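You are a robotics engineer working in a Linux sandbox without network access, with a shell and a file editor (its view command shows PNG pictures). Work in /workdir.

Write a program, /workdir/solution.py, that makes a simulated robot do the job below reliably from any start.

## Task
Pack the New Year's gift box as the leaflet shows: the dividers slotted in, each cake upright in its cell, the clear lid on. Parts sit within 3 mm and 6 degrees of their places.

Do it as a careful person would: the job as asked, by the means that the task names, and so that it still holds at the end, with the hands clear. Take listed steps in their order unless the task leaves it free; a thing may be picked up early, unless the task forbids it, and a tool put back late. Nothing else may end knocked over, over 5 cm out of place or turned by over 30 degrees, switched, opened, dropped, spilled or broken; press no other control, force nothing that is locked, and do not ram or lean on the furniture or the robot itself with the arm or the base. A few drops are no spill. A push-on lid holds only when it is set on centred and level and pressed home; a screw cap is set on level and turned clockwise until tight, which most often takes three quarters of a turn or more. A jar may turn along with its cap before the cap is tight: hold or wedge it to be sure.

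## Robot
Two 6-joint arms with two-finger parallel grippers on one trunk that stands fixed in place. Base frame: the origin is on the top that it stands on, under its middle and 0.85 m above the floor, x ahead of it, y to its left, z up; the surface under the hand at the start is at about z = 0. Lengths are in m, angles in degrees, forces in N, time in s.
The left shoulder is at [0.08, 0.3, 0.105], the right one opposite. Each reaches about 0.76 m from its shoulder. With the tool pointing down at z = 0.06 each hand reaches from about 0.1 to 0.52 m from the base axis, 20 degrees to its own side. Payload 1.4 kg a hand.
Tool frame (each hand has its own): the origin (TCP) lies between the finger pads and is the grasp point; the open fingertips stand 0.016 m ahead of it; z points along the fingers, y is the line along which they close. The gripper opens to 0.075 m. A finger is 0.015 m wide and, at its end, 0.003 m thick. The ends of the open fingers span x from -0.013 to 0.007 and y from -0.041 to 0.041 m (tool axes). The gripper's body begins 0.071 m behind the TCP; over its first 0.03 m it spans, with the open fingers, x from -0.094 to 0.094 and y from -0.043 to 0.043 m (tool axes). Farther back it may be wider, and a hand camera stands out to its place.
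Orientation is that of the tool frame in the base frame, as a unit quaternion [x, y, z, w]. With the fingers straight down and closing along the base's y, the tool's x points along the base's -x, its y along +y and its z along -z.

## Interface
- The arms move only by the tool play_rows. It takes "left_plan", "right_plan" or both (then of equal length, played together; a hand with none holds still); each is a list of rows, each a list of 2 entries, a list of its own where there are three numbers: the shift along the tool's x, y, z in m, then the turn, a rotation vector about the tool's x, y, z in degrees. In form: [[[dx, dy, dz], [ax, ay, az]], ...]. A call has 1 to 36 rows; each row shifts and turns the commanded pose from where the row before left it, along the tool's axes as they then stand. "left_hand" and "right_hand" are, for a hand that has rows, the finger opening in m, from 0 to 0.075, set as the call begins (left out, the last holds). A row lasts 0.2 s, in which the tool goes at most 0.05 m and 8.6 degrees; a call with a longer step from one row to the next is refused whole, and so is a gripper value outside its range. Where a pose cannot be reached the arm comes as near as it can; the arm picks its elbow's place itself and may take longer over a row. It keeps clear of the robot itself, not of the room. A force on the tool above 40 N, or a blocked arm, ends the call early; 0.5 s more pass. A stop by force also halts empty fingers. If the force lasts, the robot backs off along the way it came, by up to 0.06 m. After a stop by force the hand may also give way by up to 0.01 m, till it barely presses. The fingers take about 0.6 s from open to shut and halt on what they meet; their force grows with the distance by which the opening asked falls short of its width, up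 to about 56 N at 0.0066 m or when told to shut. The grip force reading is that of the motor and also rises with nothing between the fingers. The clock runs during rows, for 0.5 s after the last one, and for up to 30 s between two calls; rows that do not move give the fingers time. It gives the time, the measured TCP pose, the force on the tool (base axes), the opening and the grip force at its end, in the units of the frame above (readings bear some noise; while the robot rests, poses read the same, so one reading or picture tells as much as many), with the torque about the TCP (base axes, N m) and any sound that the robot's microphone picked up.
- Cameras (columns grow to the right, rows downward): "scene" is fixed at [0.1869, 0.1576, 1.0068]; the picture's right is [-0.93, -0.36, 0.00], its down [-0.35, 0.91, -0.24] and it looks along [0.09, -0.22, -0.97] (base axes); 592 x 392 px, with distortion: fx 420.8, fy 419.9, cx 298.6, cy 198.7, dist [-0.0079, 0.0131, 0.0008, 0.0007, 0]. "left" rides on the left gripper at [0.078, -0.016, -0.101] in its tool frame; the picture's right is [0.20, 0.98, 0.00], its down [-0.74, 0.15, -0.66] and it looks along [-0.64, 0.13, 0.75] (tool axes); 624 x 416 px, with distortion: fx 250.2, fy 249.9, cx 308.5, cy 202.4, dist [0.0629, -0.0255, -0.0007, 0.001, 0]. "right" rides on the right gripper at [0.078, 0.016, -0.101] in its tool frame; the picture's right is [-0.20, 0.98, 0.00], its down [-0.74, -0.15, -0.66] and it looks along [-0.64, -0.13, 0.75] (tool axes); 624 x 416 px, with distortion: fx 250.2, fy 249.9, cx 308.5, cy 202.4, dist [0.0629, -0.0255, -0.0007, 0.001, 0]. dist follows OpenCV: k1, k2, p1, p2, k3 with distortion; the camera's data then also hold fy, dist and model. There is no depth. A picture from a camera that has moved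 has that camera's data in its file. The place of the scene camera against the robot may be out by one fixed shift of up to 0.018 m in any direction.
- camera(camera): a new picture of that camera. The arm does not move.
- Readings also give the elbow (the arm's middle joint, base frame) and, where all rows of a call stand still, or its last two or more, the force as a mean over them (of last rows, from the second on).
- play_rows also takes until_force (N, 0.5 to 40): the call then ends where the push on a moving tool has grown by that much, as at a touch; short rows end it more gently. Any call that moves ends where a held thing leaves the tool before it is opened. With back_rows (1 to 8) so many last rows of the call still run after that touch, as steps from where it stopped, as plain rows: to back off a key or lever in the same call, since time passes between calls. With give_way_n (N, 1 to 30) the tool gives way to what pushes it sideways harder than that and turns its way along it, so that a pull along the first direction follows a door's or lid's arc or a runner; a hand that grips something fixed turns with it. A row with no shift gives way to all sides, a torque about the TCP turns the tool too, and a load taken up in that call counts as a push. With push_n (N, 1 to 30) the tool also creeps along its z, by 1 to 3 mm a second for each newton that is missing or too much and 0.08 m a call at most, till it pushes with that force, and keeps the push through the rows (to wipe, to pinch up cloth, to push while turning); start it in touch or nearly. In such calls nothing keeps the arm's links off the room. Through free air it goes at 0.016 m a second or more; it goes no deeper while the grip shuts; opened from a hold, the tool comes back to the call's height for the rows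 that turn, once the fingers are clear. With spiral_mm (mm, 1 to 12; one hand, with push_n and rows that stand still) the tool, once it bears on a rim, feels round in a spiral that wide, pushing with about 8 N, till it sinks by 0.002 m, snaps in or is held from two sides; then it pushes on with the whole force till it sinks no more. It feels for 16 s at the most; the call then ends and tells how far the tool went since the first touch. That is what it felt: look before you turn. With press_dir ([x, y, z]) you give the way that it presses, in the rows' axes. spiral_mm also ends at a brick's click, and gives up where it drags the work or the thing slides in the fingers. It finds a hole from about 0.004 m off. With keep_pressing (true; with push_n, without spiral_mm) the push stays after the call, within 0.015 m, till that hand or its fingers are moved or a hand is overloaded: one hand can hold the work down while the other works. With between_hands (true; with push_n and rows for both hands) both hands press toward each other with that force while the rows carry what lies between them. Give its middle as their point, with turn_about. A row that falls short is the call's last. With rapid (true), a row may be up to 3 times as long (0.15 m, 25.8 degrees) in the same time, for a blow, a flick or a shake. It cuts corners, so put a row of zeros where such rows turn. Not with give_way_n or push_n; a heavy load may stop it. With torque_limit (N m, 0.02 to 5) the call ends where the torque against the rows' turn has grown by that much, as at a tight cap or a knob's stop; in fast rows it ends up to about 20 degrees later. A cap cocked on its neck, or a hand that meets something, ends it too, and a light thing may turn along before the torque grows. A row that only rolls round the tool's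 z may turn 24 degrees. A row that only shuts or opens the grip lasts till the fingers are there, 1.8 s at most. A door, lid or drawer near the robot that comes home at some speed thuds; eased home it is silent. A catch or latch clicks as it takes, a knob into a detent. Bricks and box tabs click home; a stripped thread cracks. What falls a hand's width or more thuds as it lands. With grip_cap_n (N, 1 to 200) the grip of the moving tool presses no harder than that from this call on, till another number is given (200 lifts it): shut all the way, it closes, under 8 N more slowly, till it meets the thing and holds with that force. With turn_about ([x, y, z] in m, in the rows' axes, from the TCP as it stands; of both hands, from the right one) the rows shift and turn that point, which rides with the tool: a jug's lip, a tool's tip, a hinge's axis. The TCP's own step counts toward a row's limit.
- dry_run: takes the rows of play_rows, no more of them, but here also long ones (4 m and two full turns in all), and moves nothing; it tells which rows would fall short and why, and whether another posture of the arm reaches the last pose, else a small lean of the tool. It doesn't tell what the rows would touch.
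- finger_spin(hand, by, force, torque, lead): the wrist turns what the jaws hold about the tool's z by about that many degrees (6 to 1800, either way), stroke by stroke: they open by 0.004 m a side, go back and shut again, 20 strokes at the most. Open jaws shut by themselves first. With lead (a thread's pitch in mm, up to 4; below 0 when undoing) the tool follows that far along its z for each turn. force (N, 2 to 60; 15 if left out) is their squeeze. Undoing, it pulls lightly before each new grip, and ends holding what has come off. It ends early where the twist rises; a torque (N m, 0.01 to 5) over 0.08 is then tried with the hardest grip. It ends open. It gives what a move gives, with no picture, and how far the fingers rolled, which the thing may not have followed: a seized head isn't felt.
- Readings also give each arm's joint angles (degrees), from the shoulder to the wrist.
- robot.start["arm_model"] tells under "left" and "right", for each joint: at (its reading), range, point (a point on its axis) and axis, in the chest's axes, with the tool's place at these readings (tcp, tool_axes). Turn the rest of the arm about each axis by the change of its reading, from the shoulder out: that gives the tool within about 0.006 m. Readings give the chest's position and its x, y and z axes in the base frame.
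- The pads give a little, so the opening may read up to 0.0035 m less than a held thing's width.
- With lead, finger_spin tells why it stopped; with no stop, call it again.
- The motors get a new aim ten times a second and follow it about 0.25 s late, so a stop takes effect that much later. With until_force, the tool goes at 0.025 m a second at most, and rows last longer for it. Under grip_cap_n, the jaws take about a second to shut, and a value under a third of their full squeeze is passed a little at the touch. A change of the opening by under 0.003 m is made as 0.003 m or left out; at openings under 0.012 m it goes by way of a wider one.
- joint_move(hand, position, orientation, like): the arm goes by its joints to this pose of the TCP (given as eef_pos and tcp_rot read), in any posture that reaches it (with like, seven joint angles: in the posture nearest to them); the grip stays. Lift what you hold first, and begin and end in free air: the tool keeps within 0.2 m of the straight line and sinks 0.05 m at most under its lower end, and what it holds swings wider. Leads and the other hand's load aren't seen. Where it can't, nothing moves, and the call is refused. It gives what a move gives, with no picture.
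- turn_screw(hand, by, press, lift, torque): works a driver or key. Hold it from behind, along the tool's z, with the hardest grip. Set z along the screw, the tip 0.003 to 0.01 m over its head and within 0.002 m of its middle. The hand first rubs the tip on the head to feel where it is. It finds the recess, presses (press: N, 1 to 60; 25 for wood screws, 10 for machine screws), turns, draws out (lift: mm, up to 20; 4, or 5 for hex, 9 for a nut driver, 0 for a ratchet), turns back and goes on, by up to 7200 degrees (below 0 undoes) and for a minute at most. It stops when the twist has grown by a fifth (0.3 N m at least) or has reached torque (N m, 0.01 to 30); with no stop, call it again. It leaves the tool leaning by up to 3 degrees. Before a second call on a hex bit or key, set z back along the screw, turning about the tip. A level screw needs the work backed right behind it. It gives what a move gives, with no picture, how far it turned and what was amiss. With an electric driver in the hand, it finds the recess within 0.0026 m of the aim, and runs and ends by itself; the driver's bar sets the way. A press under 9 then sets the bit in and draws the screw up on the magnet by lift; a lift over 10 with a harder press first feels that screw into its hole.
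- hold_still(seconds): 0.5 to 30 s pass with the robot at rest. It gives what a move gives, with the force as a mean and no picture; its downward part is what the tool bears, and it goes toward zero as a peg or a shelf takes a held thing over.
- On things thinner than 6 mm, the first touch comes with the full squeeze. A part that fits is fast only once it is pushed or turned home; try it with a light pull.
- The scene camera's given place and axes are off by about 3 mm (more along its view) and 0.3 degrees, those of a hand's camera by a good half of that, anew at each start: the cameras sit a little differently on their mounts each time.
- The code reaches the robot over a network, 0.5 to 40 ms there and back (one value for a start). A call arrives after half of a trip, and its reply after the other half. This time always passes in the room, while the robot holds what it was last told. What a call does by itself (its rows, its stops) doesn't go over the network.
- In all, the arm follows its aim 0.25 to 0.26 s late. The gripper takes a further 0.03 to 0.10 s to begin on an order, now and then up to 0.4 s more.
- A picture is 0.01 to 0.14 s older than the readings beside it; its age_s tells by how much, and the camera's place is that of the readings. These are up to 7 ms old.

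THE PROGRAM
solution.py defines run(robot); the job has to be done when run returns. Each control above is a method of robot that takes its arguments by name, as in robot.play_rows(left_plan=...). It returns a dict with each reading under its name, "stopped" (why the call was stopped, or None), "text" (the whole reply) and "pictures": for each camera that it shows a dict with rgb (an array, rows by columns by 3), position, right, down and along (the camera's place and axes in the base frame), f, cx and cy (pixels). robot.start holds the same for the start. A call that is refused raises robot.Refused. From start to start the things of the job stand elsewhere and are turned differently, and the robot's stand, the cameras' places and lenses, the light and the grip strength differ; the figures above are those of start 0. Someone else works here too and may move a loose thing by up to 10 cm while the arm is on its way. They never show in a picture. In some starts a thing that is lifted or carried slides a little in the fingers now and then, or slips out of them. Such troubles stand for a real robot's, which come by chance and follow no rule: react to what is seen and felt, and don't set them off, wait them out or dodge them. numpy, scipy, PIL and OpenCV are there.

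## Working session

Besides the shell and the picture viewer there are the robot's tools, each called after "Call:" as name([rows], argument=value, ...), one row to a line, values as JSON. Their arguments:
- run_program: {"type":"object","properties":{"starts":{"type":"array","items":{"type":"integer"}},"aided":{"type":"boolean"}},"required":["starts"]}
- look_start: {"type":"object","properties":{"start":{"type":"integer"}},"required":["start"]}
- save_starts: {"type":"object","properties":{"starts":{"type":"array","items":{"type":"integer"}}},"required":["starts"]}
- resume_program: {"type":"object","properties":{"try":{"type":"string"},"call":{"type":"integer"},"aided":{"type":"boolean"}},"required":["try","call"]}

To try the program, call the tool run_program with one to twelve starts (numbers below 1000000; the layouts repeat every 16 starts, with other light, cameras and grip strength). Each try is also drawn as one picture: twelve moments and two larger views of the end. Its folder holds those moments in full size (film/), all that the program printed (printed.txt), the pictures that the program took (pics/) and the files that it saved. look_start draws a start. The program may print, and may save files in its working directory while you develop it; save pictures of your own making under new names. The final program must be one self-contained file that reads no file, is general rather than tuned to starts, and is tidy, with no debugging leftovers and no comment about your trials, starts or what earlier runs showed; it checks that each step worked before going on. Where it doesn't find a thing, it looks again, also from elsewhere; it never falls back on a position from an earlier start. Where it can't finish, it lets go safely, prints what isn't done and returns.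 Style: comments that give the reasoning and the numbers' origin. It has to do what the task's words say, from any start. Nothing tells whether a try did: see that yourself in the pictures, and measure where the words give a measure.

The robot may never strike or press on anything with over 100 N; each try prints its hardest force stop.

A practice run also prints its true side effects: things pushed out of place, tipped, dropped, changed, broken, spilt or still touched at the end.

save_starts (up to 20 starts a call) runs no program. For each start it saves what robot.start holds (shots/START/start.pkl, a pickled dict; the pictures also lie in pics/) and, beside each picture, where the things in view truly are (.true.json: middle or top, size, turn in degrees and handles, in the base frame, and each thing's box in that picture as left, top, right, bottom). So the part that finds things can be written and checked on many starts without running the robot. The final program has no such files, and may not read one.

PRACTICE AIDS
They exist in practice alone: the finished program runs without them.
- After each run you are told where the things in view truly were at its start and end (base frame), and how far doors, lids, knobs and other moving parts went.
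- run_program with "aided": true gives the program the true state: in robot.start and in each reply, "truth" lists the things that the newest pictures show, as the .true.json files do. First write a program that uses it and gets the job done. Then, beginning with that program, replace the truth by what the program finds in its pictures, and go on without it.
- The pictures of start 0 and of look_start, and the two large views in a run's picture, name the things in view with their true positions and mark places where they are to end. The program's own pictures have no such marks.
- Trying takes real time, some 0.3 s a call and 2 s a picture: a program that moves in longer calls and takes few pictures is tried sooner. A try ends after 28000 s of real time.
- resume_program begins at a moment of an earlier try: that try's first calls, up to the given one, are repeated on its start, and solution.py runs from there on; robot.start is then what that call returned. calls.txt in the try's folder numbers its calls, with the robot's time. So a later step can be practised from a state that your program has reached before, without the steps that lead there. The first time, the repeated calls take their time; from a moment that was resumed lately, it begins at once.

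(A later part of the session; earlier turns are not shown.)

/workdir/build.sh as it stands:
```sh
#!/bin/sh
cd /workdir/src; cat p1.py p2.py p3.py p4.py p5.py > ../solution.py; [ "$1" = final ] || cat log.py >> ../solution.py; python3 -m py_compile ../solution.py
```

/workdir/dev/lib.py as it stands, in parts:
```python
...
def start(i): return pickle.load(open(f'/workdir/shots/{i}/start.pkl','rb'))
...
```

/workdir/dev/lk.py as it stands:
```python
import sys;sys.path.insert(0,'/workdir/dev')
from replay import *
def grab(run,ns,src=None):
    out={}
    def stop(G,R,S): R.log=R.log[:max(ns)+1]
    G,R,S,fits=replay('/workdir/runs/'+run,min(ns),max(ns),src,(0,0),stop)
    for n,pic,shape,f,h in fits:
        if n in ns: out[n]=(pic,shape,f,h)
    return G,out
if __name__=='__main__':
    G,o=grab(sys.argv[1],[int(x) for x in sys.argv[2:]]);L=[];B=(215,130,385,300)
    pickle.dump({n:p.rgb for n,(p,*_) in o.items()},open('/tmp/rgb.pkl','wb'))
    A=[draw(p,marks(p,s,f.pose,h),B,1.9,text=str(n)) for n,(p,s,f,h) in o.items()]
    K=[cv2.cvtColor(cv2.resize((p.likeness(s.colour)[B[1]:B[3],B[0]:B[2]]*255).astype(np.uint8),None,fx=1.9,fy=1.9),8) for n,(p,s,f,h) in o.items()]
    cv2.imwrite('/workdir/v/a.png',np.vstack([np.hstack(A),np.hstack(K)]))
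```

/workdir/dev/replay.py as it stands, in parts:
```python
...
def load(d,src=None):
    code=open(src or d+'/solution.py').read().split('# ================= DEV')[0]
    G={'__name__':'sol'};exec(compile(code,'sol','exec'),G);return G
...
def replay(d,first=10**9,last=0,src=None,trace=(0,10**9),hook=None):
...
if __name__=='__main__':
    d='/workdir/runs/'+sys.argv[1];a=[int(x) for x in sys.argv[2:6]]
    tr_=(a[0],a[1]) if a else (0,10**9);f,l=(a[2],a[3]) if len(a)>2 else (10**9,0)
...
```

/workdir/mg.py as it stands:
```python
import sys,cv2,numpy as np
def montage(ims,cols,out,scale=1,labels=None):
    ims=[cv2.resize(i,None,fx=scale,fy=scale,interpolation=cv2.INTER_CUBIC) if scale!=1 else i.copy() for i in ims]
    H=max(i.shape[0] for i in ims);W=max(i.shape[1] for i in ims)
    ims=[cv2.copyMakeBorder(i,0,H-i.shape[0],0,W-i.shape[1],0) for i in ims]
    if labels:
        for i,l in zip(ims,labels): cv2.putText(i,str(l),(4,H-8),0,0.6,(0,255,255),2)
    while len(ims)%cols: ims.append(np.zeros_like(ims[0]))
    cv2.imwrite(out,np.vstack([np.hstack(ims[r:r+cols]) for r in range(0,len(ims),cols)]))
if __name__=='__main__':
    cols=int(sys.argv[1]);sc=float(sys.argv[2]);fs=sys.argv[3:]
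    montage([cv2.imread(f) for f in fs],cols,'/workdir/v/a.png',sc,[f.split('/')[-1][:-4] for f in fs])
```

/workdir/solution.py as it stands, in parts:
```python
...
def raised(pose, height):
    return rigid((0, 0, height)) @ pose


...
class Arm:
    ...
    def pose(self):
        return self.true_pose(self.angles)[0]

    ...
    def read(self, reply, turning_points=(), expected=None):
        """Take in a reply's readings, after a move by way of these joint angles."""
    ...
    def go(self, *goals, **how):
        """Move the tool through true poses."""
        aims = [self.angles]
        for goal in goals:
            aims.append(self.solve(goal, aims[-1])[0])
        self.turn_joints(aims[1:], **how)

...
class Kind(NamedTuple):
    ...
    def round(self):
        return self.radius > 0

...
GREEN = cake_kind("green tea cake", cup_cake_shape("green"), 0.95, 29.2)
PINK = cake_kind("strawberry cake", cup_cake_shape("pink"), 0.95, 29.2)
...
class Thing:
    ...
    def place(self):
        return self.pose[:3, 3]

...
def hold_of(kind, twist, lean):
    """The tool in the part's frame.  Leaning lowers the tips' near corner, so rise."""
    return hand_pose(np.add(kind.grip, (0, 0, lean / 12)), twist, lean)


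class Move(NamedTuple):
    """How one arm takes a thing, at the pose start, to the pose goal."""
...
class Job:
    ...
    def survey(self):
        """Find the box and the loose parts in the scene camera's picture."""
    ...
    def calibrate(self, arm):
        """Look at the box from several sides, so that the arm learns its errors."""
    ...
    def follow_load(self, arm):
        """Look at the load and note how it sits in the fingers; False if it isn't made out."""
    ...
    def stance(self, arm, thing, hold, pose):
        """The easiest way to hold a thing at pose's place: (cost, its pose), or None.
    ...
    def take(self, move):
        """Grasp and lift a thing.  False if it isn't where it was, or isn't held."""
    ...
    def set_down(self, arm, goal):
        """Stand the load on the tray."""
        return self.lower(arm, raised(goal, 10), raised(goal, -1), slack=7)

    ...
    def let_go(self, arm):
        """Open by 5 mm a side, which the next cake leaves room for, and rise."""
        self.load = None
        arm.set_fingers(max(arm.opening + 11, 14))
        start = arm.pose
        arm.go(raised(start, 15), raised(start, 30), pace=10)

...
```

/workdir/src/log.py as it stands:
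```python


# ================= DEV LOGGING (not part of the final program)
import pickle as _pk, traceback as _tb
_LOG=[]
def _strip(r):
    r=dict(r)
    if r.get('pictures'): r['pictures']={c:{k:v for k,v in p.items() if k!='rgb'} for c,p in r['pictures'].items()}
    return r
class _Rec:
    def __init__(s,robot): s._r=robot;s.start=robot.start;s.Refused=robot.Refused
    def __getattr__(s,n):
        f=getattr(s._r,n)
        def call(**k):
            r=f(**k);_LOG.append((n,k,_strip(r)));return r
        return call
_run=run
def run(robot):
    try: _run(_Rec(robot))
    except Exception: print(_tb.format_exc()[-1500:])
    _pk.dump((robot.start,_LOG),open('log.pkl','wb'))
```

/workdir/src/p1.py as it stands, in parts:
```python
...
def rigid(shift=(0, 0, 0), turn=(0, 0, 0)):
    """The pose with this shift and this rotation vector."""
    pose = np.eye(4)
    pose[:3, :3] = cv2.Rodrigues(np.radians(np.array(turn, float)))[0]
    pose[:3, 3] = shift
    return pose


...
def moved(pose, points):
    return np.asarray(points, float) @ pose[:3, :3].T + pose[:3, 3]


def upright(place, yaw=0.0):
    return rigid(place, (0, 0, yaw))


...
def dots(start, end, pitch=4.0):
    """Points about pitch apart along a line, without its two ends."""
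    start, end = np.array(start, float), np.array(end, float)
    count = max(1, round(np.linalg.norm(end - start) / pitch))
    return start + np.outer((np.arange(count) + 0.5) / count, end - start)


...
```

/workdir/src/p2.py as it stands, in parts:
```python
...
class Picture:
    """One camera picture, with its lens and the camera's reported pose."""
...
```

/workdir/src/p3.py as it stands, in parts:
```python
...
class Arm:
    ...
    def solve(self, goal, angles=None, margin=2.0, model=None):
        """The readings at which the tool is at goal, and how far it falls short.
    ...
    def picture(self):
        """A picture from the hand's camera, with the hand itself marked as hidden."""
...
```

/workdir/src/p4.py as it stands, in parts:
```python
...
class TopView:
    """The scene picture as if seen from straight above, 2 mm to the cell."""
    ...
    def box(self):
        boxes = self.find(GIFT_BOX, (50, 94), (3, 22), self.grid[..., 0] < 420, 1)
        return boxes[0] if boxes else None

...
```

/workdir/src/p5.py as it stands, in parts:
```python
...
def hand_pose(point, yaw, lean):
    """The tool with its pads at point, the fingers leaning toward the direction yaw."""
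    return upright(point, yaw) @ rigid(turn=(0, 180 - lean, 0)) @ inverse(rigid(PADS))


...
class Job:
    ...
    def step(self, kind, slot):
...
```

View /workdir/v/a.png

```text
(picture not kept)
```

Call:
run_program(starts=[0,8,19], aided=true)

```text
start 0: the program crashed; ended at 12 s after 5 calls; force stops 0; side effects: none; picture: runs/012_start0/film.png
truly, at the start (base frame, m): long divider middle [0.434, -0.23, 0.025], turned -101.0 degrees; short divider middle [0.403, -0.224, 0.025], turned -101.0 degrees; short divider middle [0.371, -0.218, 0.025], turned -101.0 degrees; short divider middle [0.34, -0.211, 0.025], turned -101.0 degrees; green tea cake middle [0.278, 0.082, 0.03], turned -11.0 degrees; canele middle [0.416, 0.119, 0.03], turned -11.0 degrees; strawberry cake middle [0.476, -0.274, 0.03], turned -11.0 degrees; canele middle [0.353, 0.132, 0.03], turned -11.0 degrees; canele middle [0.404, 0.057, 0.03], turned -11.0 degrees; strawberry cake middle [0.29, 0.144, 0.03], turned -11.0 degrees; canele middle [0.341, 0.07, 0.03], turned -11.0 degrees; green tea cake middle [0.492, -0.196, 0.03], turned -11.0 degrees; gift box lid middle [0.503, 0.001, 0.044], turned -101.0 degrees; shop scale tare button middle [0.456, 0.25, 0.064], slid to -0.0 (shut 0.0, open 0.002); rusk pouch middle [0.288, -0.405, 0.011], turned -103.0 degrees; gift box middle [0.261, -0.18, 0.025], turned -101.0 degrees
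truly, at the end (base frame, m): long divider middle [0.434, -0.23, 0.025], turned -101.0 degrees; short divider middle [0.403, -0.224, 0.025], turned -101.0 degrees; short divider middle [0.371, -0.218, 0.025], turned -101.0 degrees; short divider middle [0.34, -0.211, 0.025], turned -101.0 degrees; green tea cake middle [0.278, 0.082, 0.03], turned -11.0 degrees; canele middle [0.416, 0.119, 0.03], turned -11.0 degrees; strawberry cake middle [0.476, -0.274, 0.03], turned -11.0 degrees; canele middle [0.353, 0.132, 0.03], turned -11.0 degrees; canele middle [0.404, 0.057, 0.03], turned -11.0 degrees; strawberry cake middle [0.29, 0.144, 0.03], turned -11.0 degrees; canele middle [0.341, 0.07, 0.03], turned -11.0 degrees; green tea cake middle [0.492, -0.196, 0.03], turned -11.0 degrees; gift box lid middle [0.503, 0.001, 0.044], turned -101.0 degrees; rusk pouch middle [0.288, -0.405, 0.011], turned -103.0 degrees; gift box middle [0.261, -0.18, 0.025], turned -101.0 degrees; rusk pouch middle [0.266, -0.518, 0.011], turned -98.0 degrees
truly, parts that move: shop scale tare button slides from 0 (shut) to 2 (open) mm: -0 at the start, -0 to -0 on the way, -0 at the end
Traceback (most recent call last):
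  File "solution.py", line 1330, in run
    job=Job(robot);job.survey();left=job.arms[1];job.calibrate(left)
                                                 ~~~~~~~~~~~~~^^^^^^
  File "solution.py", line 1008, in calibrate
    raise Unfinished(f"the {arm.side} hand's camera does not make out the box")
<run_path>.Unfinished: the left hand's camera does not make out the box

start 8: the program crashed; ended at 22 s after 11 calls; force stops 0; side effects: none; picture: runs/012_start8/film.png
truly, at the start (base frame, m): long divider middle [0.48, -0.06, 0.025], turned -83.0 degrees; short divider middle [0.448, -0.064, 0.025], turned -83.0 degrees; short divider middle [0.417, -0.068, 0.025], turned -83.0 degrees; short divider middle [0.385, -0.072, 0.025], turned -83.0 degrees; green tea cake middle [0.234, 0.188, 0.03], turned 7.0 degrees; canele middle [0.354, 0.266, 0.03], turned 7.0 degrees; strawberry cake middle [0.534, -0.089, 0.03], turned 7.0 degrees; canele middle [0.29, 0.258, 0.03], turned 7.0 degrees; canele middle [0.361, 0.203, 0.03], turned 7.0 degrees; strawberry cake middle [0.226, 0.25, 0.03], turned 7.0 degrees; canele middle [0.298, 0.196, 0.03], turned 7.0 degrees; green tea cake middle [0.524, -0.009, 0.03], turned 7.0 degrees; gift box lid middle [0.473, 0.181, 0.044], turned -83.0 degrees; rusk pouch middle [0.396, -0.272, 0.011], turned -85.0 degrees; shop scale tare button middle [0.35, 0.403, 0.064], slid to -0.0 (shut 0.0, open 0.002); rusk pouch middle [0.41, -0.386, 0.011], turned -80.0 degrees
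truly, at the end (base frame, m): long divider middle [0.48, -0.06, 0.025], turned -83.0 degrees; short divider middle [0.448, -0.064, 0.025], turned -83.0 degrees; short divider middle [0.417, -0.068, 0.025], turned -83.0 degrees; short divider middle [0.385, -0.072, 0.025], turned -83.0 degrees; green tea cake middle [0.273, 0.109, 0.03], turned 4.0 degrees; canele middle [0.354, 0.266, 0.03], turned 7.0 degrees; strawberry cake middle [0.534, -0.089, 0.03], turned 7.0 degrees; canele middle [0.29, 0.258, 0.03], turned 7.0 degrees; canele middle [0.361, 0.203, 0.03], turned 7.0 degrees; strawberry cake middle [0.226, 0.25, 0.03], turned 7.0 degrees; canele middle [0.298, 0.196, 0.03], turned 7.0 degrees; green tea cake middle [0.524, -0.009, 0.03], turned 7.0 degrees; gift box lid middle [0.473, 0.181, 0.044], turned -83.0 degrees; rusk pouch middle [0.41, -0.386, 0.011], turned -80.0 degrees; rusk pouch middle [0.396, -0.272, 0.011], turned -85.0 degrees; gift packing tray middle [0.383, 0.044, 0.011], turned -83.0 degrees
truly, parts that move: shop scale tare button slides from 0 (shut) to 2 (open) mm: -0 at the start, -0 to -0 on the way, -0 at the end
Traceback (most recent call last):
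  File "solution.py", line 1336, in run
    job.take(Move(0,left,th,hold,st[1],st[1]));p=left.pose@job.held;f=left.squeeze
                                                 ~~~~~~~~~^~~~~~~~~
ValueError: matmul: Input operand 1 does not have enough dimensions (has 0, gufunc core with signature (n?,k),(k,m?)->(n?,m?) requires 1)

start 19: the program ran to its end; ended at 105 s after 95 calls; force stops 0; side effects: none; picture: runs/012_start19/film.png
truly, at the start (base frame, m): long divider middle [0.449, -0.171, 0.025], turned -95.0 degrees; short divider middle [0.417, -0.168, 0.025], turned -95.0 degrees; short divider middle [0.385, -0.165, 0.025], turned -95.0 degrees; short divider middle [0.353, -0.163, 0.025], turned -95.0 degrees; green tea cake middle [0.259, 0.123, 0.03], turned -5.0 degrees; canele middle [0.392, 0.174, 0.03], turned -5.0 degrees; strawberry cake middle [0.495, -0.21, 0.03], turned -5.0 degrees; canele middle [0.328, 0.18, 0.03], turned -5.0 degrees; canele middle [0.387, 0.111, 0.03], turned -5.0 degrees; strawberry cake middle [0.265, 0.185, 0.03], turned -5.0 degrees; canele middle [0.323, 0.117, 0.03], turned -5.0 degrees; green tea cake middle [0.502, -0.13, 0.03], turned -5.0 degrees; gift box lid middle [0.491, 0.066, 0.044], turned -95.0 degrees; shop scale tare button middle [0.417, 0.309, 0.064], slid to -0.0 (shut 0.0, open 0.002); rusk pouch middle [0.323, -0.361, 0.011], turned -97.0 degrees; shop scale middle [0.565, 0.356, 0.21], turned -95.0 degrees
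truly, at the end (base frame, m): long divider middle [0.449, -0.171, 0.025], turned -95.0 degrees; short divider middle [0.417, -0.168, 0.025], turned -95.0 degrees; short divider middle [0.385, -0.165, 0.025], turned -95.0 degrees; short divider middle [0.353, -0.163, 0.025], turned -95.0 degrees; green tea cake middle [0.258, 0.121, 0.03], turned -5.0 degrees; canele middle [0.392, 0.176, 0.03], turned -6.0 degrees; strawberry cake middle [0.495, -0.21, 0.03], turned -5.0 degrees; canele middle [0.328, 0.18, 0.03], turned -5.0 degrees; canele middle [0.387, 0.111, 0.03], turned -5.0 degrees; strawberry cake middle [0.266, 0.187, 0.03], turned -5.0 degrees; canele middle [0.321, 0.116, 0.03], turned -5.0 degrees; green tea cake middle [0.502, -0.13, 0.03], turned -5.0 degrees; gift box lid middle [0.491, 0.066, 0.044], turned -95.0 degrees; shop scale tare button middle [0.417, 0.309, 0.064], slid to -0.0 (shut 0.0, open 0.002); rusk pouch middle [0.323, -0.361, 0.011], turned -97.0 degrees; rusk pouch middle [0.313, -0.475, 0.011], turned -92.0 degrees
truly, parts that move: shop scale tare button slides from 0 (shut) to 2 (open) mm: -0 at the start, -0 to -0 on the way, -0 at the end
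  halted stopped in row 1 (left hand): the held thing left the tool; the comman
  halted stopped in row 1 (left hand): the held thing left the tool; the comman
canele l lean 0 30.4:30.0/0.1>30.0/0.0 30.0:30.0/0.0>30.0/0.0 29.6:30.0/0.0>30.0/0.1 29.2:29.4/1.8>29.4/2.7 28.8:29.1/3.7>29.1/3.5
   lifted 29.1 3.7 4.2 [ 0.34273887 -0.0812095  -1.02417633]
canele l lean 24 29.6:30.0/0.1>30.0/0.0 29.2:29.1/0.2>29.1/0.1 28.8:29.1/0.2>29.1/0.0 28.4:28.5/1.8>28.5/2.5 28.0:28.2/4.4>28.2/3.7
   lifted 28.2 4.6 4.1 [-0.71963681  0.2890277  -0.57268216]
```

```bash
cd /workdir && ./build.sh final && cat >> solution.py <<'E'

def close_on(self, arm, kind):
    o=[];ask=31.4
    def call(op=None):
        k={} if op is None else {arm.side+'_hand':op/1000}
        r=self.robot.play_rows(**{arm.side+'_plan':[[[0,0,0],[0,0,0]]]},**k);arm.read(r)
        if r['stopped']: arm.command=arm.angles
        return '%.1f/%.1f%s'%(arm.opening,arm.squeeze,'!'*bool(r['stopped']))
    for k in range(9):
        call(ask+6);a=call(ask);f=arm.squeeze
        o.append('\n    %.1f: '%ask+' '.join([a]+([call(),call(),call()] if arm.opening<30.6 else [])))
        if f>4: break
        ask-=0.4
    print(kind.name[:6],'lean',self.lean,*o[1:])
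    return True
Job.close_on=close_on
def run(robot):
    job=Job(robot);job.survey();left=job.arms[1];job.calibrate(left)
    for kind,lean in((GREEN,0),(PINK,16)):
      for _ in range(2):
        job.survey()
        th=sorted([t for t in job.loose if t.kind is kind and t.place[1]>30],key=lambda t:t.place[0])[0];hold=hold_of(kind,0,lean);job.lean=lean
        st=job.stance(left,th,hold,th.pose)
        try:
            if not job.take(Move(0,left,th,hold,st[1],st[1])): continue
            p=left.pose@job.held;f=left.squeeze
            left.go(raised(left.pose,20),raised(left.pose,0));job.follow_load(left);print('   lifted',round(left.opening,1),f,left.squeeze,((left.pose@job.held)[:3,3]-p[:3,3]).round(1))
            job.set_down(left,th.pose)
        except Halted as e: print('  halted',str(e)[:70])
        job.let_go(left);break
E
cat src/log.py >> solution.py
```

```text
(no output)
```

Call:
run_program(starts=[8,19], aided=true)

```text
start 8: the program ran to its end; ended at 132 s after 117 calls; force stops 0; side effects: none; picture: runs/013_start8/film.png
truly, at the start (base frame, m): long divider middle [0.48, -0.06, 0.025], turned -83.0 degrees; short divider middle [0.448, -0.064, 0.025], turned -83.0 degrees; short divider middle [0.417, -0.068, 0.025], turned -83.0 degrees; short divider middle [0.385, -0.072, 0.025], turned -83.0 degrees; green tea cake middle [0.234, 0.188, 0.03], turned 7.0 degrees; canele middle [0.354, 0.266, 0.03], turned 7.0 degrees; strawberry cake middle [0.534, -0.089, 0.03], turned 7.0 degrees; canele middle [0.29, 0.258, 0.03], turned 7.0 degrees; canele middle [0.361, 0.203, 0.03], turned 7.0 degrees; strawberry cake middle [0.226, 0.25, 0.03], turned 7.0 degrees; canele middle [0.298, 0.196, 0.03],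 turned 7.0 degrees; green tea cake middle [0.524, -0.009, 0.03], turned 7.0 degrees; gift box lid middle [0.473, 0.181, 0.044], turned -83.0 degrees; rusk pouch middle [0.396, -0.272, 0.011], turned -85.0 degrees; shop scale tare button middle [0.35, 0.403, 0.064], slid to -0.0 (shut 0.0, open 0.002); rusk pouch middle [0.41, -0.386, 0.011], turned -80.0 degrees
truly, at the end (base frame, m): long divider middle [0.48, -0.06, 0.025], turned -83.0 degrees; short divider middle [0.448, -0.064, 0.025], turned -83.0 degrees; short divider middle [0.417, -0.068, 0.025], turned -83.0 degrees; short divider middle [0.385, -0.072, 0.025], turned -83.0 degrees; green tea cake middle [0.232, 0.188, 0.03], turned 11.0 degrees; canele middle [0.354, 0.266, 0.03], turned 7.0 degrees; strawberry cake middle [0.534, -0.089, 0.03], turned 7.0 degrees; canele middle [0.29, 0.258, 0.03], turned 7.0 degrees; canele middle [0.361, 0.203, 0.03], turned 7.0 degrees; strawberry cake middle [0.225, 0.251, 0.03], turned 6.0 degrees; canele middle [0.298, 0.196, 0.03], turned 7.0 degrees; green tea cake middle [0.524, -0.009, 0.03], turned 7.0 degrees; gift box lid middle [0.473, 0.181, 0.044], turned -83.0 degrees; shop scale tare button middle [0.35, 0.403, 0.064], slid to -0.0 (shut 0.0, open 0.002); rusk pouch middle [0.41, -0.386, 0.011], turned -80.0 degrees; rusk pouch middle [0.396, -0.272, 0.011], turned -85.0 degrees
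truly, parts that move: shop scale tare button slides from 0 (shut) to 2 (open) mm: -0 at the start, -0 to -0 on the way, -0 at the end
green  lean 0 
    31.0: 31.0/0.1 
    30.6: 31.0/0.2 
    30.2: 30.0/0.8 30.0/0.9 30.0/1.2 30.0/1.5 
    29.8: 30.4/0.2 30.4/0.1 30.4/0.6 30.4/0.5 
    29.4: 29.4/1.5 29.4/0.6 29.4/0.6 29.4/0.9 
    29.0: 30.4/0.1 28.4/1.0 28.4/1.4 28.4/1.7 
    28.6: 28.7/0.9! 28.7/1.1 28.7/0.9 28.7/1.2 
    28.2: 27.1/2.1! 27.1/2.3 27.1/2.2 27.1/2.8
   lifted 27.1 2.4 1.9 [-0.3  0.3  0.6]
strawb lean 16 
    31.0: 31.0/0.1 
    30.6: 30.4/1.3 30.4/0.5 30.4/1.4 30.4/1.6 
    30.2: 30.4/1.1 30.4/0.7 30.4/0.6 30.4/0.8 
    29.8: 29.7/1.6! 29.7/1.1 29.7/1.7 29.7/1.6 
    29.4: 27.7/2.7! 28.1/3.0 28.1/2.7 28.1/3.0 
    29.0: 29.0/1.7 29.0/2.1 29.0/1.9 29.0/1.7 
    28.6: 28.7/2.2! 28.7/2.8 28.7/1.7 28.7/2.0 
    28.2: 27.4/3.5! 27.4/4.3 27.4/3.9 27.4/3.6
   lifted 27.4 4.2 3.5 [ 0.5 -0.1  0.3]

start 19: the program ran to its end; ended at 146 s after 127 calls; force stops 0; side effects: none; picture: runs/013_start19/film.png
truly, at the start (base frame, m): long divider middle [0.449, -0.171, 0.025], turned -95.0 degrees; short divider middle [0.417, -0.168, 0.025], turned -95.0 degrees; short divider middle [0.385, -0.165, 0.025], turned -95.0 degrees; short divider middle [0.353, -0.163, 0.025], turned -95.0 degrees; green tea cake middle [0.259, 0.123, 0.03], turned -5.0 degrees; canele middle [0.392, 0.174, 0.03], turned -5.0 degrees; strawberry cake middle [0.495, -0.21, 0.03], turned -5.0 degrees; canele middle [0.328, 0.18, 0.03], turned -5.0 degrees; canele middle [0.387, 0.111, 0.03], turned -5.0 degrees; strawberry cake middle [0.265, 0.185, 0.03], turned -5.0 degrees; canele middle [0.323, 0.117, 0.03], turned -5.0 degrees; green tea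 cake middle [0.502, -0.13, 0.03], turned -5.0 degrees; gift box lid middle [0.491, 0.066, 0.044], turned -95.0 degrees; shop scale tare button middle [0.417, 0.309, 0.064], slid to -0.0 (shut 0.0, open 0.002); rusk pouch middle [0.323, -0.361, 0.011], turned -97.0 degrees; shop scale middle [0.565, 0.356, 0.21], turned -95.0 degrees
truly, at the end (base frame, m): long divider middle [0.449, -0.171, 0.025], turned -95.0 degrees; short divider middle [0.417, -0.168, 0.025], turned -95.0 degrees; short divider middle [0.385, -0.165, 0.025], turned -95.0 degrees; short divider middle [0.353, -0.163, 0.025], turned -95.0 degrees; green tea cake middle [0.285, 0.04, 0.03], turned -10.0 degrees; canele middle [0.392, 0.174, 0.03], turned -5.0 degrees; strawberry cake middle [0.495, -0.21, 0.03], turned -5.0 degrees; canele middle [0.328, 0.18, 0.03], turned -5.0 degrees; canele middle [0.387, 0.111, 0.03], turned -5.0 degrees; strawberry cake middle [0.263, 0.185, 0.03], turned -9.0 degrees; canele middle [0.323, 0.117, 0.03], turned -5.0 degrees; green tea cake middle [0.502, -0.13, 0.03], turned -5.0 degrees; gift box lid middle [0.491, 0.066, 0.044], turned -95.0 degrees; rusk pouch middle [0.323, -0.361, 0.011], turned -97.0 degrees; rusk pouch middle [0.313, -0.475, 0.011], turned -92.0 degrees; shop scale tare button middle [0.417, 0.309, 0.064], slid to -0.0 (shut 0.0, open 0.002)
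truly, parts that move: shop scale tare button slides from 0 (shut) to 2 (open) mm: -0 at the start, -0 to -0 on the way, -0 at the end
green  lean 0 
    31.0: 29.4/2.0! 29.4/2.8 29.4/2.3 29.4/2.8 
    30.6: 30.6/1.7! 30.6/1.3 30.6/1.0 30.6/1.5 
    30.2: 29.1/2.6! 29.1/3.1 29.1/3.5 29.1/3.1 
    29.8: 29.1/2.9! 29.1/2.3 29.1/2.8 29.1/3.0 
    29.4: 29.4/2.2 29.4/2.4! 29.4/2.8 29.4/2.7 
    29.0: 29.1/2.4! 29.1/2.7 29.1/2.8 29.1/2.7 
    28.6: 27.9/4.4! 27.9/4.5 27.9/4.4 27.9/4.2
   lifted 27.9 4.6 4.5 [ 0.4 -0.1 -1.3]
strawb lean 16 
    31.0: 29.4/1.7! 29.4/2.4 29.4/2.8 29.4/2.0 
    30.6: 30.6/1.1! 30.6/1.6 30.6/1.4 30.6/1.5 
    30.2: 29.1/2.3! 29.1/2.8 29.1/2.5 29.1/2.8 
    29.8: 28.8/2.9! 28.8/3.0 28.8/3.0 28.8/3.4 
    29.4: 28.8/2.9! 28.8/3.1 28.8/3.2 28.8/2.9 
    29.0: 29.1/1.9 29.4/2.7 29.4/2.5 29.4/2.0 
    28.6: 28.8/2.7 28.8/3.0 28.8/3.1 28.8/3.3 
    28.2: 28.5/2.7 28.5/3.6 28.5/3.2 28.5/3.1
   lifted 28.5 3.5 2.9 [0.6 0.3 0.6]
```

```bash
cd /workdir/dev && cat > t6.py <<'E'
from lib import *
class R: pass
def links(arm,q):
    pose=np.eye(4);pts=[]
    for axis,pivot,turn in zip(arm.axes,arm.pivots,q-arm.home):
        pts.append(moved(pose,pivot));step=rigid(turn=axis*turn);step[:3,3]=pivot-step[:3,:3]@pivot;pose=pose@step
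    return np.array(pts+[(pose@arm.home_pose)[:3,3]])
def segdist(eye,T,P):
    d=T-eye;d/=np.linalg.norm(d,axis=1,keepdims=True);v=P-eye
    return np.linalg.norm(np.cross(d[:,None],v[None]),axis=2).min()
for i in range(16):
    r=R();r.start=start(i);j=Job(r);V=TopView(Picture(r.start['pictures']['scene']));b=V.box();eye=V.picture.pose[:3,3]
    T=moved(b.pose,np.mgrid[-55:250:20,-135:340:20,20:21].reshape(3,-1).T);o=[]
    for arm in j.arms:
        out=np.sign(arm.pivots[0,1]);oo=[]
        for bear,rad,z in((0,320,125),(20,200,140),(20,320,140),(45,200,140),(45,300,140),(70,200,140),(70,300,140),(-20,200,140)):
            g=hand_pose(moved(upright(arm.pivots[0]*(1,1,0),bear*out),(rad,0,z)),bear*out,0);q=arm.solve(g,np.r_[bear*out,arm.home[1:]])[0];P=links(arm,q)
            P=np.vstack([dots(a,c,20) for a,c in zip(P,P[1:])]);oo.append('%3.0f'%segdist(eye,T,P))
        o.append(' '.join(oo))
    print(i,eye.round(),'|',' | '.join(o))
print(j.arms[0].limits,j.arms[0].pivots)
E
python3 t6.py; cd ..; python3 mg.py 4 0.66 shots/{7,3,5,6,9,10,12,13}/pics/000_scene.png
```

```text
0 [ 187.  158. 1007.] |  11  99 107 119 118 125 125   4 | 151 204 205 236 246 236 261  70
1 [-35.  87. 958.] |  54 128 121 136 135 142 142   8 | 135 167 166 168 191 166 207  55
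2 [121.   9. 986.] |  39 121 118 137 136 144 144   0 | 150 209 200 218 218 221 221  73
3 [107.  12. 984.] |  40 119 119 141 139 148 148   1 | 151 211 201 219 219 222 223  75
4 [   7. -158.  929.] |  71 114 114 130 146 130 171   2 | 118 183 180 189 189 191 191  66
5 [  45. -202.  942.] |  76 110 113 132 147 134 174   1 | 106 168 166 173 173 175 175  58
6 [124. -58. 994.] |  31 116 110 132 130 139 139   1 | 154 210 208 221 221 223 223  77
7 [-185. -317.  764.] |   2   8  35   6  60   4  75   1 | 166 208 206 214 214 216 216 107
8 [ 158.  -12. 1010.] | 122 178 184 207 206 211 211  43 |  63 144 140 150 150 153 153  16
9 [ 148. -123.  984.] |  92 151 150 185 185 187 201  13 |  95 168 166 173 173 175 175  45
10 [151.   9. 982.] |  82 148 166 192 190 200 200  17 | 107 184 181 198 198 201 201  48
11 [-32.  24. 942.] | 115 173 162 179 180 180 188  46 |  76 143 131 148 149 148 159  18
12 [   3. -142.  947.] |   5  83  71  88  93  85 109   2 | 176 216 213 222 222 224 224 101
13 [ 22. -39. 962.] |  21 108  97 122 118 125 131   1 | 165 219 210 227 227 227 232  86
14 [ 56. -83. 985.] | 129 173 168 185 195 182 207  48 |  58 133 128 139 139 143 143  12
15 [ 48. -94. 967.] | 100 157 153 175 184 173 204  23 |  88 168 162 175 175 179 179  38
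[[-148.  -88.    2.  -88.    2. -118.]
 [ 173.  118.  175.   88.  178.  118.]] [[  60.  -300.    64.2]
 [  80.  -299.8  105.1]
 [ 193.3 -298.7  343.6]
 [ 444.7 -296.2  364.3]
 [ 483.2 -295.9  289.8]
 [ 443.3 -295.8  255. ]]
```

View /workdir/v/a.png

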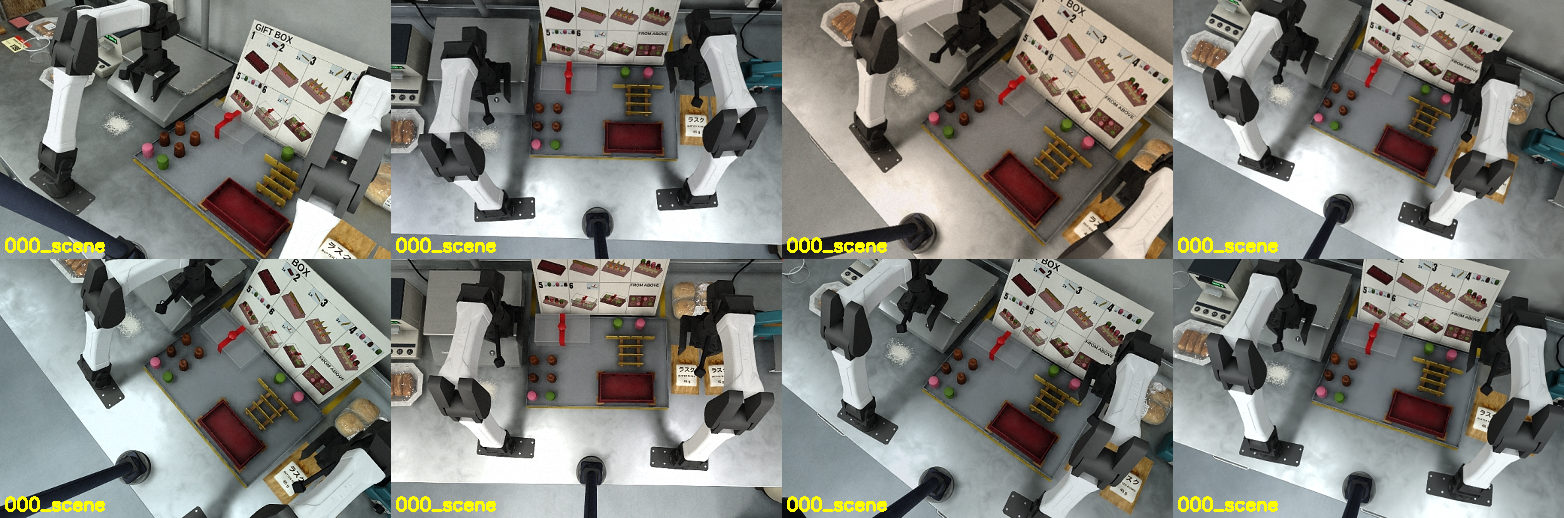

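```bash
cd /workdir && S=2 COLS=4 BOX="(205,60,405,290)" python3 dev/replay.py 011_start8 184 212 191 210 | grep -v "^put again\|^short\|^long" | cut -c1-150; python3 - <<'E'
import pickle,numpy as np
for r in ('011_start19',):
    s,L=pickle.load(open(f'runs/{r}/log.pkl','rb'));print(np.round(s['pictures']['scene']['position'],3))
E
```

```text
halted green tea cake stopped in row 1 (left hand): the held thing left the tool; the commanded pose is now the measured one
green tea cake True [ 0.2  0.8 -0.1]
184 thing True [31.7 260.8 -0.3 0 0 -32 ] T [30.1 261.3 0 ] tilt 0 38/49 65/73
185 go l z56 miss [0.7 0.2 0.3 0.1 0.2 -0.2]
186 thing True [31.5 260.9 -0.6 0 0 -32 ] T [30.1 261.3 0 ] tilt 0 26/41 62/70
187 fingers (28.311764705882354, 4) 28.1 13.1
188 go l z85 miss [0.8 -0.1 0.4 0 0.3 0 ]
189 load True box [31 261.5 29 -0 0.2 -32 ] held [9.1 -0 43.8] T [29.1 261.4 29 ] tilt 0 40/52 50/55 50/55
189 > put left 
190 go l z112 miss [0.3 0.1 -0.2 -0 -0.1 -0 ]
191 go l z112 miss [0.2 -0.2 -1.8 0 -0.3 -0.4]
191 > set_in left 
191 > aim left 
192 load True box [21 23 57.2 -0.5 0 -60.8] held [9.2 -0 43.6] T [19.9 22.7 57 ] tilt 0 111/116 47/61 49/60
193 go l z94 miss [-0.1 1.3 0 0.1 0 0.1]
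194 load True box [23.4 22.5 38.9 0.5 0 -61.3] held [9.2 0.1 43.6] T [22.9 22.4 38 ] tilt 1 110/114 51/60 53/60
195 go l z76 miss [0.1 -0.4 -1.4 0 0 -0.1]
196 load True box [21 21.9 21.9 -0 -0.2 -61.2] held [9.1 0.6 43.9] T [19.8 21.7 22 ] tilt 0 124/128 25/35 26/36
197 go l z62 miss [-0.2 1.8 -0.8 -0.1 -0.2 -0.3]
197 > aim left 
198 load True box [23.5 23.2 7.6 -0 0 -60.8] held [9.3 0.5 43.8] T [22.9 22.4 7 ] tilt 0 116/132 22/26 21/25
200 load True box [23.6 23 7.7 -0.1 0.1 -60.8] held [9.3 0.5 43.8] T [22.9 22.4 7 ] tilt 0 113/132 22/25 22/25
202 load True box [23.4 22.9 7.4 -0.1 0.1 -60.9] held [9.3 0.6 43.8] T [22.9 22.4 7 ] tilt 0 117/134 22/25 22/25
204 load True box [23.4 22.9 7.5 -0.2 0.1 -60.8] held [9.3 0.6 43.8] T [22.9 22.4 7 ] tilt 0 117/133 22/26 22/25
206 load True box [23.4 22.9 7.5 -0.1 0.1 -60.9] held [9.3 0.6 43.8] T [22.9 22.4 7 ] tilt 0 114/133 21/26 21/25
207 fingers (39.1,) 39.3 0.0
208 go l z93 miss [1.3 0 1.8 0 0.3 0 ]
209 thing True [24.8 21.1 5.2 0 0 -61.2] T [22.9 22.4 5 ] tilt 0 142/152 37/52
canele True [ 2.9 -0.6  0.2]
209 > park left
210 go l z115 miss [-1.6 0 -1.6 -0 -0.5 0 ]
211 go l z151 miss [0 0.3 -0.5 -0.2 -0.1 -0.3]
212 go r z92 miss [-7.4 -3.5 -1.7 -0.4 -1 0 ]
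take failed canele False
Not done: put failed
[ 0.01  -0.04   0.955]
```

View /workdir/v/a.png

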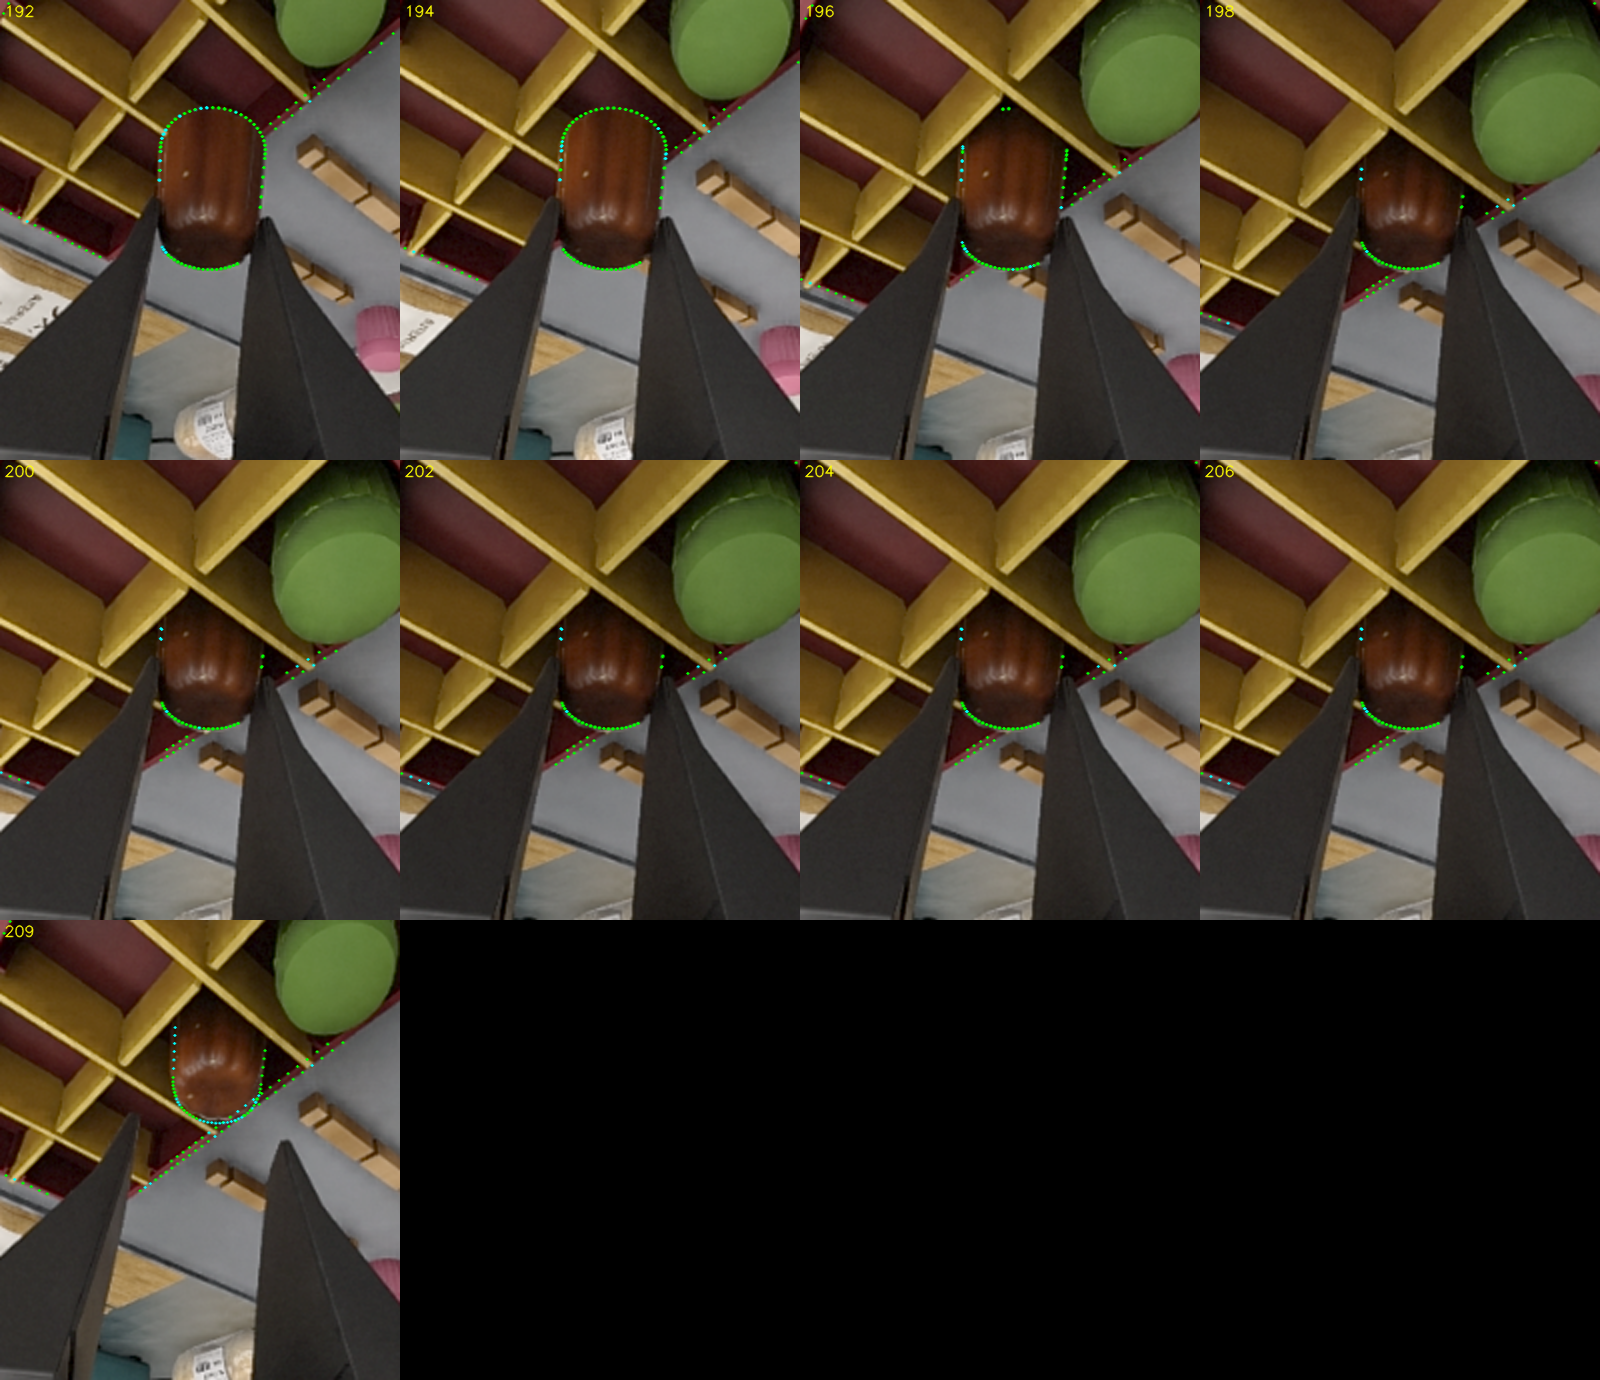

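```bash
cd /workdir && cat > dev/trims.py <<'E'
import sys;sys.path.insert(0,'/workdir/dev')
from replay import *
import io,contextlib
np.set_printoptions(precision=2)
for run in sys.argv[1:]:
    out=[]
    def hook(G,R,S):
        f=G['Arm'].trim
        def w(s,point,shift,turn,**k):
            a0=s.angles;p0=s.pose;f(s,point,shift,turn,**k);got=G['moved'](s.pose@G['inverse'](p0),point)-point
            out.append('%s %d %s want %s got %s turn %.1f/%.1f dq %s lead %s'%(run[-7:],R.n,s.side[0],shift[:2].round(1),got.round(1),turn,G['six_of'](s.pose@G['inverse'](p0))[5],(s.angles-a0),(s.command-s.angles)[3:]))
        G['Arm'].trim=w
    with contextlib.redirect_stdout(io.StringIO()): replay('/workdir/runs/'+run,trace=(0,-1),hook=hook)
    print(re.sub(' +',' ','\n'.join(out)))
E
(python3 dev/trims.py 011_start8 010_start0 010_start1 010_start4 > /tmp/a.txt &  python3 dev/trims.py 011_start19 010_start14 010_start8 011_start0 > /tmp/b.txt; wait); cat /tmp/a.txt /tmp/b.txt | cut -c3- | head -60
```

```text
tart8 19 r want [3. 1.8] got [1.6 0.7 0. ] turn -0.1/-0.0 dq [-0.06 0.09 -0.09 -0.54 0.01 0.13] lead [-1.2 -0.78 -0.15]
tart8 31 r want [-0.4 1.7] got [0.7 1.5 0.5] turn -0.3/-0.1 dq [ 0.05 -0.06 0.09 -0.44 -0.25 0.43] lead [-0.57 -0.86 0.98]
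tart8 59 r want [-0.3 1.6] got [0.5 2.2 0.3] turn -0.4/-0.2 dq [ 0.05 -0.13 0.01 -0.59 -0.31 0.3 ] lead [-0.51 -0.65 1.07]
tart8 107 r want [1.9 0.4] got [ 1.4 0.5 -0.1] turn -0.2/0.0 dq [-0.04 -0.02 0.06 -0.55 0.01 -0.04] lead [-0.71 0.78 0.14]
tart8 171 l want [-0.2 -1.2] got [ 1.3 -1.9 0.4] turn 0.0/0.0 dq [-0.04 0.03 -0.21 -0.28 -0.18 -0.02] lead [-0.55 -0.7 0.02]
tart8 173 l want [-1.3 0.8] got [-0.7 0.9 0. ] turn 0.0/0.0 dq [ 0.04 0.03 -0.05 0.53 0.03 0.03] lead [ 0.81 -0.76 -0.03]
tart8 199 l want [-1.4 -1.3] got [ 0.1 -0.5 0.6] turn -0.0/-0.0 dq [ 0.1 0.01 -0.18 0.12 -0.1 -0.04] lead [-0.07 -0.99 0.04]
tart8 201 l want [-1.5 -1.2] got [ 0. 0. -0.1] turn -0.0/-0.0 dq [ 0.09 0.01 0.02 -0.03 0.01 -0.01] lead [ 0.09 -1.08 0.01]
tart8 203 l want [-1.3 -1.1] got [-0.3 -0.2 0.1] turn -0.0/-0.0 dq [-0.04 -0.05 0.08 -0.08 -0.11 -0.03] lead [ 0.14 -0.9 0.03]
tart8 205 l want [-1.3 -1. ] got [ 0. -0. 0.] turn -0.0/-0.0 dq [0. 0. 0. 0. 0. 0.] lead [ 0.06 -0.99 0. ]
tart8 232 l want [ 1.5 -2.1] got [ 0.2 -0.1 -0.1] turn 0.0/-0.0 dq [-0.01 0.09 -0.12 0.08 0.1 -0.02] lead [-1.39 -0.07 0.06]
tart0 75 r want [0.2 1.5] got [0.3 2.7 0.3] turn -0.4/-0.5 dq [ 0.09 -0.05 -0.02 -0.2 -0.74 0.69] lead [-0.29 -0.46 0.55]
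tart1 25 r want [-0.4 1.4] got [ 0.2 1.3 -0.1] turn -0.2/-0.3 dq [ 0.06 -0.13 0.15 -0.37 -0.2 0.48] lead [-0.53 -0.74 0.68]
tart1 53 r want [-1.4 1.8] got [-1.2 2.3 0.3] turn -0.0/0.1 dq [-0.15 -0. 0.03 -0.14 -0.82 -0.13] lead [ 0.17 -0.75 0.14]
tart4 29 r want [-0.1 1.6] got [ 0.2 0.5 -0. ] turn -0.0/0.0 dq [ 0.22 0.09 -0.06 -0.05 -0.1 -0.02] lead [-0.77 -0.98 -0.04]
tart4 37 r want [-1.6 -0.7] got [-0.6 0.2 0. ] turn 0.1/0.2 dq [ 0.13 0.13 -0.14 0.4 -0.16 -0.18] lead [1.04 0.07 0.09]
tart4 65 r want [1.2 1.8] got [ 1.1 2.2 -0.1] turn 0.1/-0.1 dq [ 0.04 -0.1 0.1 -0.54 -0.27 0.15] lead [-0.49 -0.84 -0.23]
art19 27 r want [-0. 2.1] got [ 0.6 2.1 -0. ] turn -0.4/-0.8 dq [ 0.12 0.07 -0.04 -0.4 -0.3 0.98] lead [-0.48 -0.73 0.5 ]
art19 29 r want [-0.7 0.1] got [-1.4 -0.7 -0.2] turn 0.3/0.5 dq [ 0.02 0.13 -0.07 0.66 -0.12 -0.74] lead [ 0.48 -0.63 -0.52]
art19 31 r want [1.3 1.5] got [1.7 1.2 0.2] turn -0.2/-0.1 dq [-0.07 -0.02 -0.03 -0.54 0.09 0.2 ] lead [-0.79 -0.08 1.04]
art14 27 r want [0.6 1.6] got [1.2 1.2 0.1] turn -0.2/-0.1 dq [ 0.13 0.18 -0.11 -0.26 -0.04 0.43] lead [-0.82 -0.9 0.77]
tart8 23 r want [1.4 1.2] got [ 2.4 1.2 -0.4] turn 0.0/0.0 dq [ 0.05 0.11 0.01 -0.86 -0.08 -0.05] lead [-0.51 -0.78 0.03]
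tart8 25 r want [-1.8 -0.1] got [-2.4 -1.1 -0.2] turn 0.0/0.1 dq [ 0.01 0.08 -0.11 0.94 0.02 -0.09] lead [ 0.47 -0.85 0.07]
```

```bash
cd /workdir && sed -i 's/B=(215,130,385,300)/B=eval(os.environ.get("BOX","(215,130,385,300)"))/' dev/lk.py && BOX="(225,60,395,230)" python3 dev/lk.py 011_start8 186 196 209 213 >/dev/null; python3 - <<'E'
import pickle,numpy as np,cv2
D=pickle.load(open('/tmp/rgb.pkl','rb'));rgb=D[209]
b=cv2.GaussianBlur(rgb,(0,0),.7);r,g,bl=b.transpose(2,0,1);h=np.degrees(np.arctan2(g-bl,r-g));s=np.hypot(r-g,g-bl)/(r+g+bl+30)
for v in range(160,184,2): print(v,[ '%3d %3d %3d h%3.0f s%.2f'%(*rgb[v,u],h[v,u],s[v,u]) for u in (314,)])
E
```

```text
160 [' 16   3   0 h 21 s0.18']
162 [' 26   5   1 h 14 s0.27']
164 [' 41  14   4 h 24 s0.27']
166 [' 55  36  26 h 32 s0.12']
168 [' 64  59  59 h 17 s0.03']
170 [' 60  59  61 h-72 s0.01']
172 [' 62  61  63 h-84 s0.01']
174 [' 61  60  62 h-84 s0.01']
176 [' 57  56  58 h-86 s0.01']
178 [' 49  45  44 h 21 s0.02']
180 [' 27  15   9 h 32 s0.13']
182 [' 37  20  10 h 35 s0.20']
```

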